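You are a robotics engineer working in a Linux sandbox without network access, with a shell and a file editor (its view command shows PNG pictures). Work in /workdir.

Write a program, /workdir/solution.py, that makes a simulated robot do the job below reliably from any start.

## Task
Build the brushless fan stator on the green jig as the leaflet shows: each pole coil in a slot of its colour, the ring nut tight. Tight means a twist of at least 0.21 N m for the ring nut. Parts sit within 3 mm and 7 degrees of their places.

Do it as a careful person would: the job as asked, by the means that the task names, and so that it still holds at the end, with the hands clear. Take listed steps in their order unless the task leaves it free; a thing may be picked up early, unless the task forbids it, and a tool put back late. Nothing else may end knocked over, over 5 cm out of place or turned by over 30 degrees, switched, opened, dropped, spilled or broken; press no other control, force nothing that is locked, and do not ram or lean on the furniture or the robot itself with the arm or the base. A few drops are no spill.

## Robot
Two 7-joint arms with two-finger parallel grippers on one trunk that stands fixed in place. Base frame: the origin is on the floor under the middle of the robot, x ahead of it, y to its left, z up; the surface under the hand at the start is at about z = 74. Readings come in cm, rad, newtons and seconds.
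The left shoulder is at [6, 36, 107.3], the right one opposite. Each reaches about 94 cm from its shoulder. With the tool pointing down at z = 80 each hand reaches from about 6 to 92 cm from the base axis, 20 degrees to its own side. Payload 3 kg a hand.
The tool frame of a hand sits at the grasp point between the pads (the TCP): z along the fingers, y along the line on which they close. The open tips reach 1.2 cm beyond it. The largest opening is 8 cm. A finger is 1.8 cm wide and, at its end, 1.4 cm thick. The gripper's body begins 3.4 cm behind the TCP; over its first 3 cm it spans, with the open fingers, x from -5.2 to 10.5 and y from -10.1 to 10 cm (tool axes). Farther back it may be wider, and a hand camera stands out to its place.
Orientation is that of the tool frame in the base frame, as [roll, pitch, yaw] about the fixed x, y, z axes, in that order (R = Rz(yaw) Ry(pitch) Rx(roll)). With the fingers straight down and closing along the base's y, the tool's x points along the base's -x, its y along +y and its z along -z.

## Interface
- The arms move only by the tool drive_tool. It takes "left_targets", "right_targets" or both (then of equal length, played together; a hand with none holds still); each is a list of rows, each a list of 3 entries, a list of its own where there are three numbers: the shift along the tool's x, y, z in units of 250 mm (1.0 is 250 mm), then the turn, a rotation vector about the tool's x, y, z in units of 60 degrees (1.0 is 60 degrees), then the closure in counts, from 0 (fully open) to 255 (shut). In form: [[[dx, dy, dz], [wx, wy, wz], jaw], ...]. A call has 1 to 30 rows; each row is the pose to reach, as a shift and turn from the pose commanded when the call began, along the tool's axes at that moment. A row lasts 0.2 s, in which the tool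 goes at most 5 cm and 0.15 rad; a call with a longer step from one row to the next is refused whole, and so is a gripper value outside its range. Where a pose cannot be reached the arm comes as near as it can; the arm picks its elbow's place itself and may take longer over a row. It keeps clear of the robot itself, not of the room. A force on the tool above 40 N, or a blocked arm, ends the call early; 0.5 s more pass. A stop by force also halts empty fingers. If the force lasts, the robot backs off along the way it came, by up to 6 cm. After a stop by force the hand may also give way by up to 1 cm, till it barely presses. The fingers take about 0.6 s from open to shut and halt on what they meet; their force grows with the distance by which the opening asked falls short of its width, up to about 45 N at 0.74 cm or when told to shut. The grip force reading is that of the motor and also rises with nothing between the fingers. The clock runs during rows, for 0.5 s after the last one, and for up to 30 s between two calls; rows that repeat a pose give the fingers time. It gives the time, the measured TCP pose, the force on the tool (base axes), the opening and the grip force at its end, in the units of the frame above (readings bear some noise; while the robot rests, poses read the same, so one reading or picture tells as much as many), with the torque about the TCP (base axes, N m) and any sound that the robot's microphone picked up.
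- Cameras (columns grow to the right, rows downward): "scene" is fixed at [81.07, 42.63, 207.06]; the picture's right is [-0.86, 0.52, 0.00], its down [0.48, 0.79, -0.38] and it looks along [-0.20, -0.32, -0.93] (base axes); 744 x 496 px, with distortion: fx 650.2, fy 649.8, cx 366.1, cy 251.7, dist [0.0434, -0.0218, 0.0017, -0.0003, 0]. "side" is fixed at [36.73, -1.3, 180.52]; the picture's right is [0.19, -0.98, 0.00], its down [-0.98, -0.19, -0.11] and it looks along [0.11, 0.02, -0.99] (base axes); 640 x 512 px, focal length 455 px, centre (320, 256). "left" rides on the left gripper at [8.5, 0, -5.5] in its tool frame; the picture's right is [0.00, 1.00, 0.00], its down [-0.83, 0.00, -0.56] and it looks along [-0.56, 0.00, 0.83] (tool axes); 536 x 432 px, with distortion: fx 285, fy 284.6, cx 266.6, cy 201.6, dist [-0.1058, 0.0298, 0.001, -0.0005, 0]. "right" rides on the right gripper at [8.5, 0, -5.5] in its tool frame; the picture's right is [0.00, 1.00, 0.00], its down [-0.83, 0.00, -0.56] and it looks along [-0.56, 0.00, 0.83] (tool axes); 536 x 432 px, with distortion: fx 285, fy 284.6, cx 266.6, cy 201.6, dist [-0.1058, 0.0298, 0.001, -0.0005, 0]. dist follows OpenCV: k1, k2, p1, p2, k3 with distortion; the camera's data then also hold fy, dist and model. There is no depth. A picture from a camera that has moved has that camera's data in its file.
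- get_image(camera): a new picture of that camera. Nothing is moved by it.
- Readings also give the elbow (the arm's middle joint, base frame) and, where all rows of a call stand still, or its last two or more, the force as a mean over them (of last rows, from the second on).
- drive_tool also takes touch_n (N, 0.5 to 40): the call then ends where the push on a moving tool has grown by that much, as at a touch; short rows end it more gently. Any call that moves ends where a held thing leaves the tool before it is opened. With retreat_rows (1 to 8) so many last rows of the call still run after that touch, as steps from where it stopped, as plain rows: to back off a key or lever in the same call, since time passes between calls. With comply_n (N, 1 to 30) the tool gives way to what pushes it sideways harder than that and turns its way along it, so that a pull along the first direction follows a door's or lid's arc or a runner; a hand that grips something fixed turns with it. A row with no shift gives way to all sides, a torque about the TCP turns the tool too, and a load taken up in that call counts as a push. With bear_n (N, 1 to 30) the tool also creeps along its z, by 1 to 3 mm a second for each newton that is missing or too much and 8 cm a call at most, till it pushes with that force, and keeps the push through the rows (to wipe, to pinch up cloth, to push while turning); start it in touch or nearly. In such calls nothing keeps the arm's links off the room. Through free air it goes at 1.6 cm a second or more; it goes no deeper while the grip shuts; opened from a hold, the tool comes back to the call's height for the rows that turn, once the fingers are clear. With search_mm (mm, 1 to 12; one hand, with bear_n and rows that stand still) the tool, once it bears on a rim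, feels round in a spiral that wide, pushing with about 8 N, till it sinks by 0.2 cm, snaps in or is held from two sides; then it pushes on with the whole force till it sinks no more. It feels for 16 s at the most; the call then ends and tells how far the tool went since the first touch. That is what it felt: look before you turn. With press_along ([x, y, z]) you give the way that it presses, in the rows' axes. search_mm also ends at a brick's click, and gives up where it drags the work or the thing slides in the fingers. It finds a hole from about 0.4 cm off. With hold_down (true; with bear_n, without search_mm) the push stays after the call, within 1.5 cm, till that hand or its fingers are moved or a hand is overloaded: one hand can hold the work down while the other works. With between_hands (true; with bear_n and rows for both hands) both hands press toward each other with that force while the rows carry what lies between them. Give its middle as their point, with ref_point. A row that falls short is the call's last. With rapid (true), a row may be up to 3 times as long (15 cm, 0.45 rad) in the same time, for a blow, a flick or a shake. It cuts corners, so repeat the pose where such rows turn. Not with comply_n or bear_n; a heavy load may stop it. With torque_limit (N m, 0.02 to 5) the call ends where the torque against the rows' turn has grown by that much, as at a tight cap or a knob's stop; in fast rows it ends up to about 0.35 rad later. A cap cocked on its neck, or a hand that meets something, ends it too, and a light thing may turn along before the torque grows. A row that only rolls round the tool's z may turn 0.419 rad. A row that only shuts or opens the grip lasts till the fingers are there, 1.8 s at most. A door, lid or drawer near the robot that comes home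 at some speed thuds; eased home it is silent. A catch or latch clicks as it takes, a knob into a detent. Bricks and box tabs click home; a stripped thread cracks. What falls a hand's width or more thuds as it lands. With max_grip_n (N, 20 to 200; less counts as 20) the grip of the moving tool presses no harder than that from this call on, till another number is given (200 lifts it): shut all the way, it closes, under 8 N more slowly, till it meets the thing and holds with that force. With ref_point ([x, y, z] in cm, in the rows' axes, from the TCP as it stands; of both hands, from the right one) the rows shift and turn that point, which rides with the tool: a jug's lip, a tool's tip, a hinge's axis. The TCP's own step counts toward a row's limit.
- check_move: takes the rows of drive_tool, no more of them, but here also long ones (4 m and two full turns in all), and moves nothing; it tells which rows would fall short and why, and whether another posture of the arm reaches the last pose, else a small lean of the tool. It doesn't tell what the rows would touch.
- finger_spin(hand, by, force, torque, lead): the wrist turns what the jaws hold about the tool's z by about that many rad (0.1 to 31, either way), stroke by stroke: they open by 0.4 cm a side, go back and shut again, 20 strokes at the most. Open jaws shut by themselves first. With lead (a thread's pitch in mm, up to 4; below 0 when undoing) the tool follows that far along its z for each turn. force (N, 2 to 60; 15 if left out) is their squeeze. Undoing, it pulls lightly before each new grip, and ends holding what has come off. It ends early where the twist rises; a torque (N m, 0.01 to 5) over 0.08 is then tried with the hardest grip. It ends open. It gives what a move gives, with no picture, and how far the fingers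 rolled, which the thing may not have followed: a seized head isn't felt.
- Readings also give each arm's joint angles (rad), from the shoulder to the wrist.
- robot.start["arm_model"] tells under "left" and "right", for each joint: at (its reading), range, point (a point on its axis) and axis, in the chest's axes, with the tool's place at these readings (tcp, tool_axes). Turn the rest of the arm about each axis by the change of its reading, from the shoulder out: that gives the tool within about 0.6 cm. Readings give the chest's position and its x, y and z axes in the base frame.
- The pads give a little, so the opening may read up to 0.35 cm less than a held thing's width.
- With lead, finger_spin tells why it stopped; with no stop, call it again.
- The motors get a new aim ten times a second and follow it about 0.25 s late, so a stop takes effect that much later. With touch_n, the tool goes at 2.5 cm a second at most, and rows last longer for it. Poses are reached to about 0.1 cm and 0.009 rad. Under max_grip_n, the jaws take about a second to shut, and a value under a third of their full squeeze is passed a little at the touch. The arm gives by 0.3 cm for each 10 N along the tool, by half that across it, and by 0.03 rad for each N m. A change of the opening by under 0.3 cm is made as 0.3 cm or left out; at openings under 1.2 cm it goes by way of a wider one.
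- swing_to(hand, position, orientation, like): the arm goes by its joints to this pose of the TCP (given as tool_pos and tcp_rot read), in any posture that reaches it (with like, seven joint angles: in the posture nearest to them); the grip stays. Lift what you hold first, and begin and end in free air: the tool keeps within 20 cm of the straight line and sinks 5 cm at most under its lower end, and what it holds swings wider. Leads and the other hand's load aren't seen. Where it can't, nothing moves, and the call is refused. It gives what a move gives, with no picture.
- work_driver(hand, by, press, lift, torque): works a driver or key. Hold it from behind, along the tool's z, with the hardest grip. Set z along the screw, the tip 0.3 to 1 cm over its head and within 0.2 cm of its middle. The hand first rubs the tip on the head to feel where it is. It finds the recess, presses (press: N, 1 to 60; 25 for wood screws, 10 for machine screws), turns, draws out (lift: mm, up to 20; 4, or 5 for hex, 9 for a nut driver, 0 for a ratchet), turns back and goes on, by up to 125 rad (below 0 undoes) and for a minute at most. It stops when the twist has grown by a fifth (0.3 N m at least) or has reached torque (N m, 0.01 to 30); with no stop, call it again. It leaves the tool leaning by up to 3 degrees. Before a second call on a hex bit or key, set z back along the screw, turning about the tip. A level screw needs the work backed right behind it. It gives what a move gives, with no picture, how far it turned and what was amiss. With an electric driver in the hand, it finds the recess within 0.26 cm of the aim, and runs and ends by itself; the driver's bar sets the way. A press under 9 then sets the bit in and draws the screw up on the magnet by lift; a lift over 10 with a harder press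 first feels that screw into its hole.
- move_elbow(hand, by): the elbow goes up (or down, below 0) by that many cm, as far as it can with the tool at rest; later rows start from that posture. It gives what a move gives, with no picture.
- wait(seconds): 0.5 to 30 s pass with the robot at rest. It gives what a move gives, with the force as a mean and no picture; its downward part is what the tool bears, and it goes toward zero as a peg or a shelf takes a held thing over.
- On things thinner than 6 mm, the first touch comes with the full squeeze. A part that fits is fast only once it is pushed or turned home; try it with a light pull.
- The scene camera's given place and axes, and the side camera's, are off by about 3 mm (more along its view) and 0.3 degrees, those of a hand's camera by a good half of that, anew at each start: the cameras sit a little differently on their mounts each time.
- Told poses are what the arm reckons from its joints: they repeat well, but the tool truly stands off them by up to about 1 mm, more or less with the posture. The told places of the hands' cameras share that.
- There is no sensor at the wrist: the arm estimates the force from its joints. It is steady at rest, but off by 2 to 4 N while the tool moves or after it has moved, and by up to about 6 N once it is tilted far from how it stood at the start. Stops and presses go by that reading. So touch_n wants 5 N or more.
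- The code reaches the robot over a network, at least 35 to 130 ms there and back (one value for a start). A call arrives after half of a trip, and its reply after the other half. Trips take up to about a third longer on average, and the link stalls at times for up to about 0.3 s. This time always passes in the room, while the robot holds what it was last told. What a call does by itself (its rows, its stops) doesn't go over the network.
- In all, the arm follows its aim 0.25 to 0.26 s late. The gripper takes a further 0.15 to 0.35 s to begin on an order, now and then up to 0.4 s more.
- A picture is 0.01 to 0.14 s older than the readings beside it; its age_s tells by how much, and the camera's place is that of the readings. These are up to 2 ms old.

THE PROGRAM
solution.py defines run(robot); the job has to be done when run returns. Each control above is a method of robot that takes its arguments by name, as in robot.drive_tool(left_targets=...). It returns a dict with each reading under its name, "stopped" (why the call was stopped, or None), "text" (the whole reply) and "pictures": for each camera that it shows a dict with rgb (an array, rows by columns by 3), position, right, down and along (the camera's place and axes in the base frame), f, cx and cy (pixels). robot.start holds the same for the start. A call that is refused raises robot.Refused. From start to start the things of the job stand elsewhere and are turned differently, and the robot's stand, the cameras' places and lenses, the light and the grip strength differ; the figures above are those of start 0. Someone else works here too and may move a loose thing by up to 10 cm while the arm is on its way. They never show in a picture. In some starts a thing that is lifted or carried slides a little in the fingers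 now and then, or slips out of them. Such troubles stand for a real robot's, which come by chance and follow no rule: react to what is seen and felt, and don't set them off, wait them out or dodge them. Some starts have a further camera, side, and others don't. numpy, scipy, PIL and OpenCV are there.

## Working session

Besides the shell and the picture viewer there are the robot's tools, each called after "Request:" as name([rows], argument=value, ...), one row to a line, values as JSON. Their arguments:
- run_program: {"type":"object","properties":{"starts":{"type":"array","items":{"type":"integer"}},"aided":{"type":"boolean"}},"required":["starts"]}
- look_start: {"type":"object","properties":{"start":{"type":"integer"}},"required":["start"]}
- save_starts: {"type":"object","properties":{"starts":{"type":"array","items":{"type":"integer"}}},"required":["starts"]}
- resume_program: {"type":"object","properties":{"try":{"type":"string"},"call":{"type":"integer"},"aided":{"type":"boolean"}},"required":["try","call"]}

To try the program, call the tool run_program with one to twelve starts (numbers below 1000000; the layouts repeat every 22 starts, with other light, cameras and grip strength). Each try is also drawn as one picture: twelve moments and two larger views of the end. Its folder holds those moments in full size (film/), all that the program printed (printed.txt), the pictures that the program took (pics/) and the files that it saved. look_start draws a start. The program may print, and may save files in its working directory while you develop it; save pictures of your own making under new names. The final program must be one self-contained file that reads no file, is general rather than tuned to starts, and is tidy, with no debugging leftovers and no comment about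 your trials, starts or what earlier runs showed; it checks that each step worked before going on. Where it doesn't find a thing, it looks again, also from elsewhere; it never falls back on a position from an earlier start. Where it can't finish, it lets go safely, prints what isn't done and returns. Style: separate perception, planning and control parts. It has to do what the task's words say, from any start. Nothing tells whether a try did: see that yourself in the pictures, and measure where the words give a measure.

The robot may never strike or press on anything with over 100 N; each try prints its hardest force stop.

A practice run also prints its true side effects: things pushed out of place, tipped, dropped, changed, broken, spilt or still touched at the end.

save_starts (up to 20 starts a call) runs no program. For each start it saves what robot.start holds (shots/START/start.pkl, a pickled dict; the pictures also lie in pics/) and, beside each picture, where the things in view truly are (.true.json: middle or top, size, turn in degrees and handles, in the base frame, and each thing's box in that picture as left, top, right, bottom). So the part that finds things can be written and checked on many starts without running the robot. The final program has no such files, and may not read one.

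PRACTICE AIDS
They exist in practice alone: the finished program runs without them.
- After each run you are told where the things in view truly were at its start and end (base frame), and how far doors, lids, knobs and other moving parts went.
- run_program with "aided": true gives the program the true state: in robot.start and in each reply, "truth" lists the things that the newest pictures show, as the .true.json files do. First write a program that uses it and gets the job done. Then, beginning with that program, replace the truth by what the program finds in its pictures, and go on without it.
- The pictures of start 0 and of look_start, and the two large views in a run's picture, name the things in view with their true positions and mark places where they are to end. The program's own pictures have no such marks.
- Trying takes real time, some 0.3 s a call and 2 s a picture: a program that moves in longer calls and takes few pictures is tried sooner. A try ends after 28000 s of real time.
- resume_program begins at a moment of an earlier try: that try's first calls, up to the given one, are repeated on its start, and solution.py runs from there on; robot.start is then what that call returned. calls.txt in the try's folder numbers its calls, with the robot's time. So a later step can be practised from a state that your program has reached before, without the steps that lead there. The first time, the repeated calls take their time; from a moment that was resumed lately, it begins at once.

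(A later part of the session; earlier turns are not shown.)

View /workdir/my/a.png

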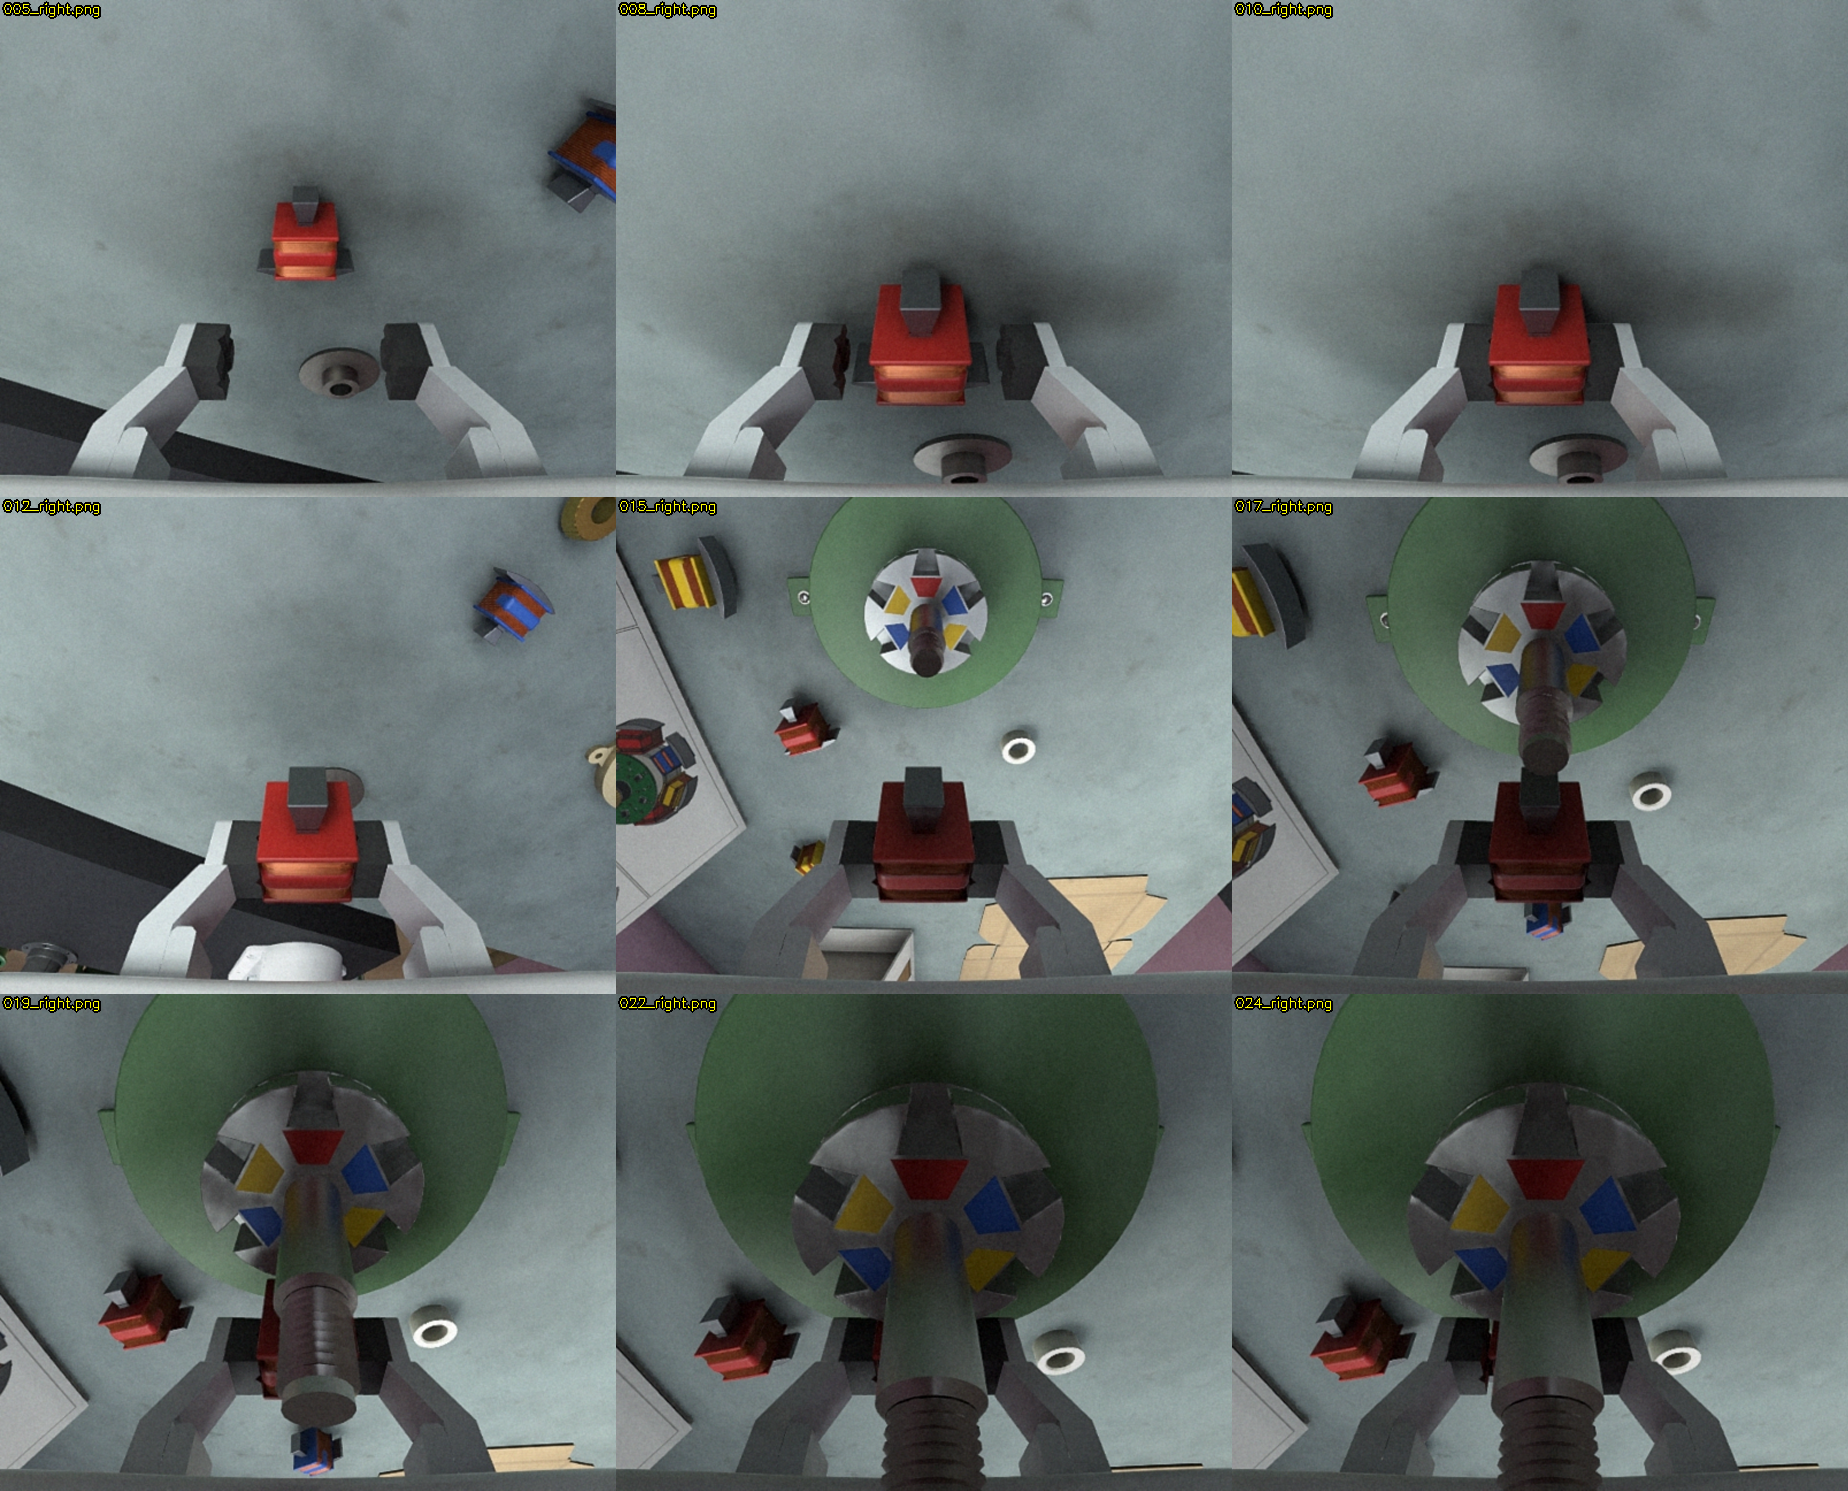

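View /workdir/my/b.png

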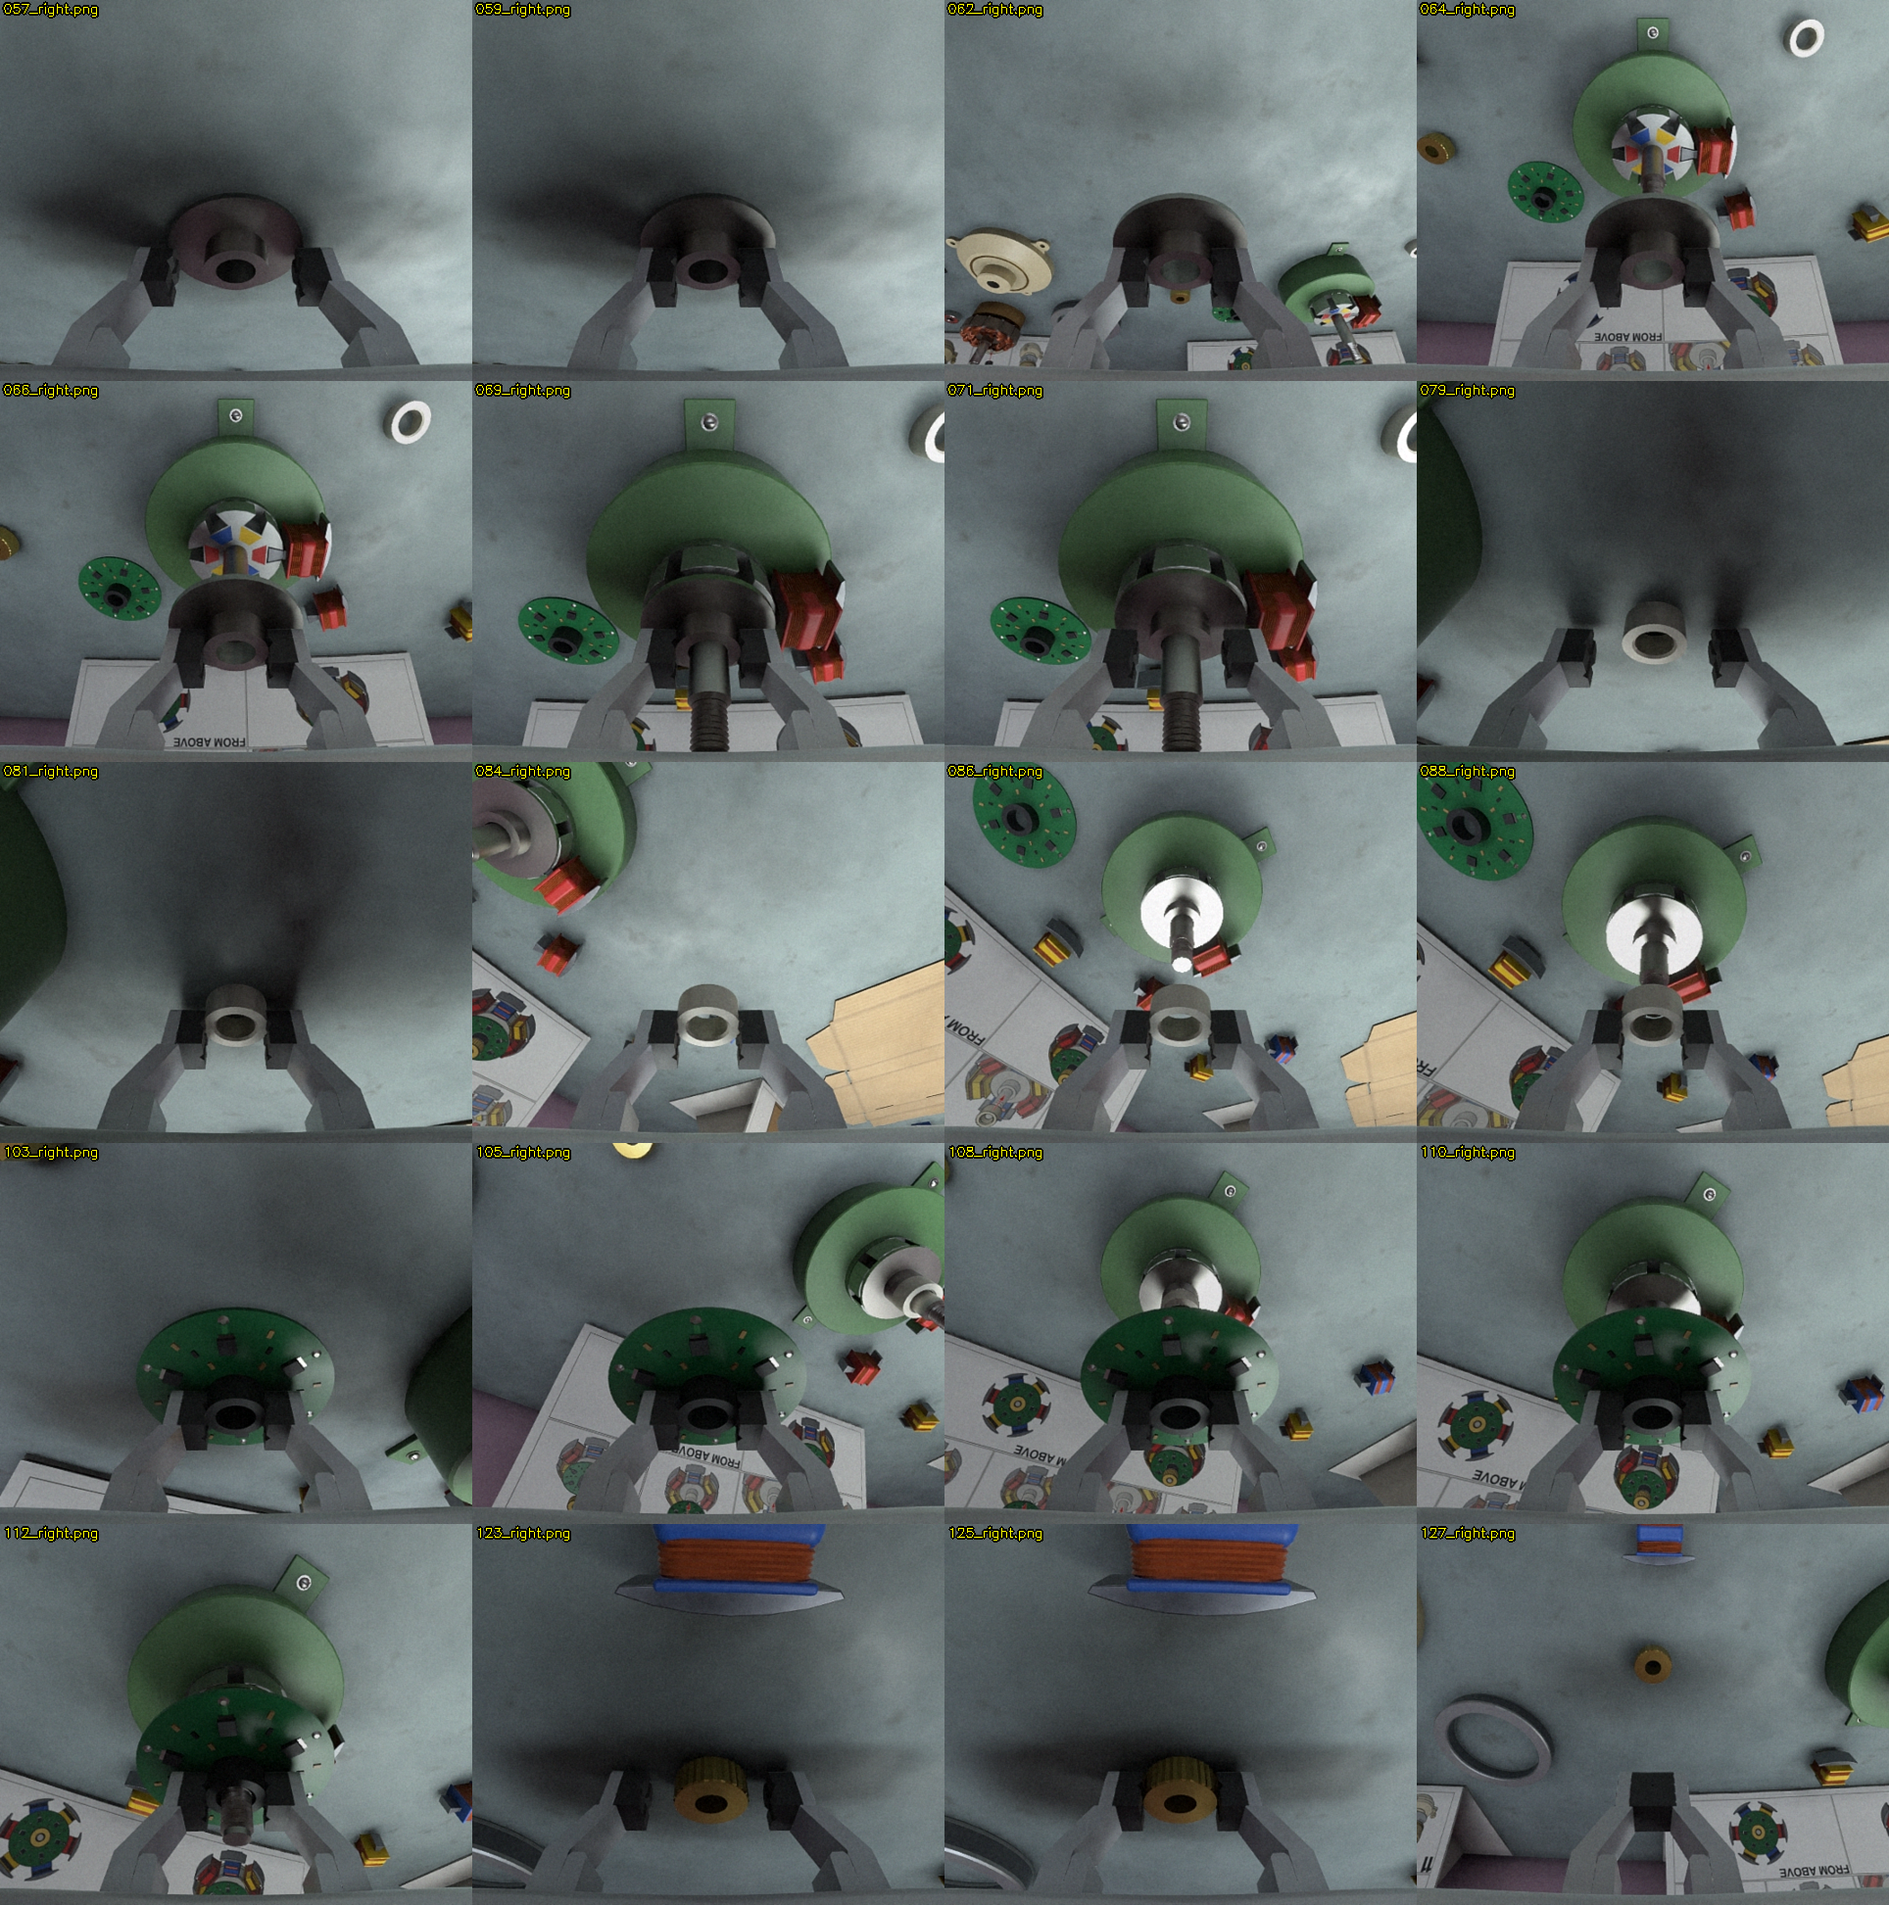

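```bash
cd /workdir; ls; ls my runs; cat my/geom.py; cat my/explib.py; cat solution.py
```

```text
my
pics
runs
shots
solution.py
start0
my:
a.png
b.png
cal4.npy
explib.py
geom.py
layouts.pkl
mont.py
scenes0.png
scenes12.png
scenes18.png
scenes6.png
t1.py
t2.py
t3.py

runs:
003_start0
004_start0
005_start0
006_start0
import numpy as np, cv2, json
def cam_from_json(p):
    d=json.load(open(p))
    for k in ('position','right','down','along'): d[k]=np.array(d[k],float)
    return d
def KD(c):
    K=np.array([[c['f'],0,c['cx']],[0,c.get('fy',c['f']),c['cy']],[0,0,1.]])
    D=np.array(c.get('dist',[0,0,0,0,0]),float)
    return K,D
def rays(c,uv):
    K,D=KD(c)
    n=cv2.undistortPointsIter(np.array(uv,float).reshape(-1,1,2),K,D,None,None,(3,50,1e-9)).reshape(-1,2)
    return n[:,:1]*c['right']+n[:,1:]*c['down']+c['along']
def onplane(c,uv,z):
    r=rays(c,uv); t=(z-c['position'][2])/r[:,2]
    return c['position']+r*t[:,None]
def proj(c,P):
    K,D=KD(c); P=np.asarray(P,float); sh=P.shape[:-1]
    d=P.reshape(-1,3)-c['position']
    x=d@c['right']; y=d@c['down']; z=d@c['along']
    x=x/z;y=y/z; r2=x*x+y*y
    k=1+D[0]*r2+D[1]*r2*r2+D[4]*r2**3
    xd=x*k+2*D[2]*x*y+D[3]*(r2+2*x*x); yd=y*k+D[2]*(r2+2*y*y)+2*D[3]*x*y
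    return np.stack([K[0,0]*xd+K[0,2],K[1,1]*yd+K[1,2]],-1).reshape(sh+(2,))
def tri(cs,uvs):
    A=np.zeros((3,3));b=np.zeros(3)
    for c,uv in zip(cs,uvs):
        r=rays(c,[uv])[0]; r/=np.linalg.norm(r)
        M=np.eye(3)-np.outer(r,r); A+=M; b+=M@c['position']
    return np.linalg.solve(A,b)
def load(p):
    c=cam_from_json(p.replace('.png','.json')); c['bgr']=cv2.imread(p); return c
def rect(c,origin,ex,ey,half,ppc):
    n=int(2*half*ppc); u=(np.arange(n)-(n-1)/2)/ppc
    U,V=np.meshgrid(u,-u)
    P=np.array(origin,float)+U[...,None]*np.array(ex,float)+V[...,None]*np.array(ey,float)
    uv=proj(c,P).astype(np.float32)
    return cv2.remap(c['bgr'],uv[...,0],uv[...,1],cv2.INTER_CUBIC)
def grid(im,half,ppc,step=0.5):
    im=im.copy(); n=im.shape[0]; o=im.copy()
    for k in np.arange(-np.floor(half/step)*step,half,step):
        p=int(round((n-1)/2+k*ppc)); col=(0,255,0) if abs(k)<1e-6 else (255,255,0) if abs(k-round(k))<1e-6 else (160,160,160)
        cv2.line(o,(p,0),(p,n),col,1); cv2.line(o,(0,p),(n,p),col,1)
    return cv2.addWeighted(im,0.75,o,0.25,0)
import numpy as np, pickle, cv2
from scipy.spatial.transform import Rotation as Rot
R0=np.array([[-1,0,0],[0,1,0],[0,0,-1.]])
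def Rz(a): return Rot.from_euler('z',a).as_matrix()
def Ry(a): return Rot.from_euler('y',a).as_matrix()
class Arm:
    def __init__(s,robot,hand):
        s.r=robot; s.h=hand; s.last=robot.start
        s.p=np.array(robot.start[hand+'_tool_pos']); s.R=Rot.from_euler('xyz',robot.start[hand+'_tcp_rot']).as_matrix(); s.jaw=0
    def meas(s,rep=None):
        rep=rep or s.last
        return np.array(rep[s.h+'_tool_pos']),Rot.from_euler('xyz',rep[s.h+'_tcp_rot']).as_matrix()
    def go(s,p,R=None,jaw=None,step=4.5,hold=0,**kw):
        p=np.array(p,float); R=s.R if R is None else R
        if jaw is not None: s.jaw=jaw
        d=s.R.T@(p-s.p); w=Rot.from_matrix(s.R.T@R).as_rotvec()
        n=int(max(1,np.ceil(np.linalg.norm(d)/step),np.ceil(np.linalg.norm(w)/0.14)))
        rows=[[list(d*(i/n)/25),list(w*(i/n)/(np.pi/3)),s.jaw] for i in range(1,n+1)]
        rows+=[rows[-1]]*hold
        rep=s.r.drive_tool(**{s.h+'_targets':rows},**kw)
        s.last=rep; s.p=p; s.R=R
        if rep['stopped']: s.p,s.R=s.meas()
        m,Rm=s.meas()
        if np.linalg.norm(m-s.p)>0.4 or Rot.from_matrix(Rm@R.T).magnitude()>0.03: print('SHORT'); s.p,s.R=m,Rm
        print('go',s.h,np.round(p,2),'->',m,'rot err',np.round(Rot.from_matrix(Rm@R.T).as_rotvec(),3),'F',rep[s.h+'_wrist_force'],'gap',rep[s.h+'_finger_gap'],'stop',rep['stopped'],'t',rep['t'],list(rep['pictures']))
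        return rep
    def cam_at(s,c,R): return s.go(np.array(c)-R@np.array([8.5,0,-5.5]),R)
import numpy as np, pickle, cv2
from scipy.spatial.transform import Rotation as Rot
R0=np.array([[-1,0,0],[0,1,0],[0,0,-1.]])
def Rz(a): return Rot.from_euler('z',a).as_matrix()
def Ry(a): return Rot.from_euler('y',a).as_matrix()
class Arm:
    def __init__(s,robot,hand):
        s.r=robot; s.h=hand; s.last=robot.start
        s.p=np.array(robot.start[hand+'_tool_pos']); s.R=Rot.from_euler('xyz',robot.start[hand+'_tcp_rot']).as_matrix(); s.jaw=0
    def meas(s,rep=None):
        rep=rep or s.last
        return np.array(rep[s.h+'_tool_pos']),Rot.from_euler('xyz',rep[s.h+'_tcp_rot']).as_matrix()
    def go(s,p,R=None,jaw=None,step=4.5,hold=0,**kw):
        p=np.array(p,float); R=s.R if R is None else R
        if jaw is not None: s.jaw=jaw
        d=s.R.T@(p-s.p); w=Rot.from_matrix(s.R.T@R).as_rotvec()
        n=int(max(1,np.ceil(np.linalg.norm(d)/step),np.ceil(np.linalg.norm(w)/0.14)))
        rows=[[list(d*(i/n)/25),list(w*(i/n)/(np.pi/3)),s.jaw] for i in range(1,n+1)]
        rows+=[rows[-1]]*hold
        rep=s.r.drive_tool(**{s.h+'_targets':rows},**kw)
        s.last=rep; s.p=p; s.R=R
        if rep['stopped']: s.p,s.R=s.meas()
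        m,Rm=s.meas()
        if np.linalg.norm(m-s.p)>0.4 or Rot.from_matrix(Rm@R.T).magnitude()>0.03: print('SHORT'); s.p,s.R=m,Rm
        print('go',s.h,np.round(p,2),'->',m,'rot err',np.round(Rot.from_matrix(Rm@R.T).as_rotvec(),3),'F',rep[s.h+'_wrist_force'],'gap',rep[s.h+'_finger_gap'],'stop',rep['stopped'],'t',rep['t'],list(rep['pictures']))
        return rep
    def cam_at(s,c,R): return s.go(np.array(c)-R@np.array([8.5,0,-5.5]),R)
def run(robot):
    a=Arm(robot,'right'); b=Arm(robot,'left')
    def snap(h='right'):
        r=robot.get_image(camera=h)
        for x in r.get('truth',[]):
            if 'size' in x and abs(x['centre'][0]-65.7)<6 and abs(x['centre'][1]-3)<6: print('   T',x['name'],x['centre'],x['yaw'],x['tilt'])
    def Y(d): return Rz(np.radians(d))@R0
    def extra(rep): print('   ',[l for l in rep['text'].split('\n') if not l.startswith(('left','chest','right_joint','right_elbow','t:'))])
    b.go([45,50,108],R0)
    H=np.array([65.77,2.96,0])
    def coil(c,yaw,phi,via):
        e=np.array([np.cos(np.radians(yaw)),np.sin(np.radians(yaw)),0]); p=np.array([c[0],c[1],0])+0.33*e
        a.go(p+[0,0,92],Y(via)); a.go(p+[0,0,82],Y(yaw),jaw=100,hold=2); snap()
        a.go(p+[0,0,76.4],hold=1); snap()
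        extra(a.go(p+[0,0,76.4],jaw=255)); snap()
        a.go(p+[0,0,90],hold=1); snap()
        e=np.array([np.cos(np.radians(phi)),np.sin(np.radians(phi)),0]); q=H+4.36*e
        a.go(q+[0,0,90],Y(phi),hold=2); snap()
        a.go(q+[0,0,85],hold=2); snap()
        a.go(q+[0,0,81.7],hold=2); snap()
        extra(a.go(q+[0,0,79.5],touch_n=6,step=0.3)); snap()
        extra(a.go(a.p,jaw=155,hold=2)); snap()
        a.go(a.p+[0,0,10],hold=1); snap()
    coil((50.87,-9.35),212,90,100)
    coil((60.58,-18.03),2,30,50)
    def ring(c,zt,zrel,yaw=0):
        p=np.array([c[0],c[1],0])
        a.go(p+[0,0,92],Y(yaw),jaw=100); a.go(p+[0,0,82],hold=2); snap()
        a.go(p+[0,0,zt],hold=1); snap()
        extra(a.go(p+[0,0,zt],jaw=255)); snap()
        a.go(p+[0,0,90],hold=1); snap()
        a.go(H+[0,0,90],hold=2); snap()
        a.go(H+[0,0,85.5+zt-74],hold=2); snap()
        extra(a.go(H+[0,0,zrel],touch_n=6,step=0.3)); snap()
    def rel():
        extra(a.go(a.p,jaw=140,hold=2)); snap()
        a.go(H+[0,0,90],hold=1); snap()
    ring((41.13,-18.33),75.8,81.0); rel()
    ring((58.17,14.6),75.45,82.0,60); rel()
    ring((73.8,-8.65),75.8,83.5,30); rel()
    ring((67.38,-18.24),75.7,84.5)
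    for k in range(3):
        r=robot.finger_spin(hand='right',by=6.3,force=15,torque=0.05,lead=1.75); extra(r); snap()
    r=robot.finger_spin(hand='right',by=31,force=15,torque=0.3,lead=1.75); extra(r); snap()
    a.p,a.R=a.meas(r); a.jaw=0
    a.go(H+[0,0,95],hold=1); snap()
```

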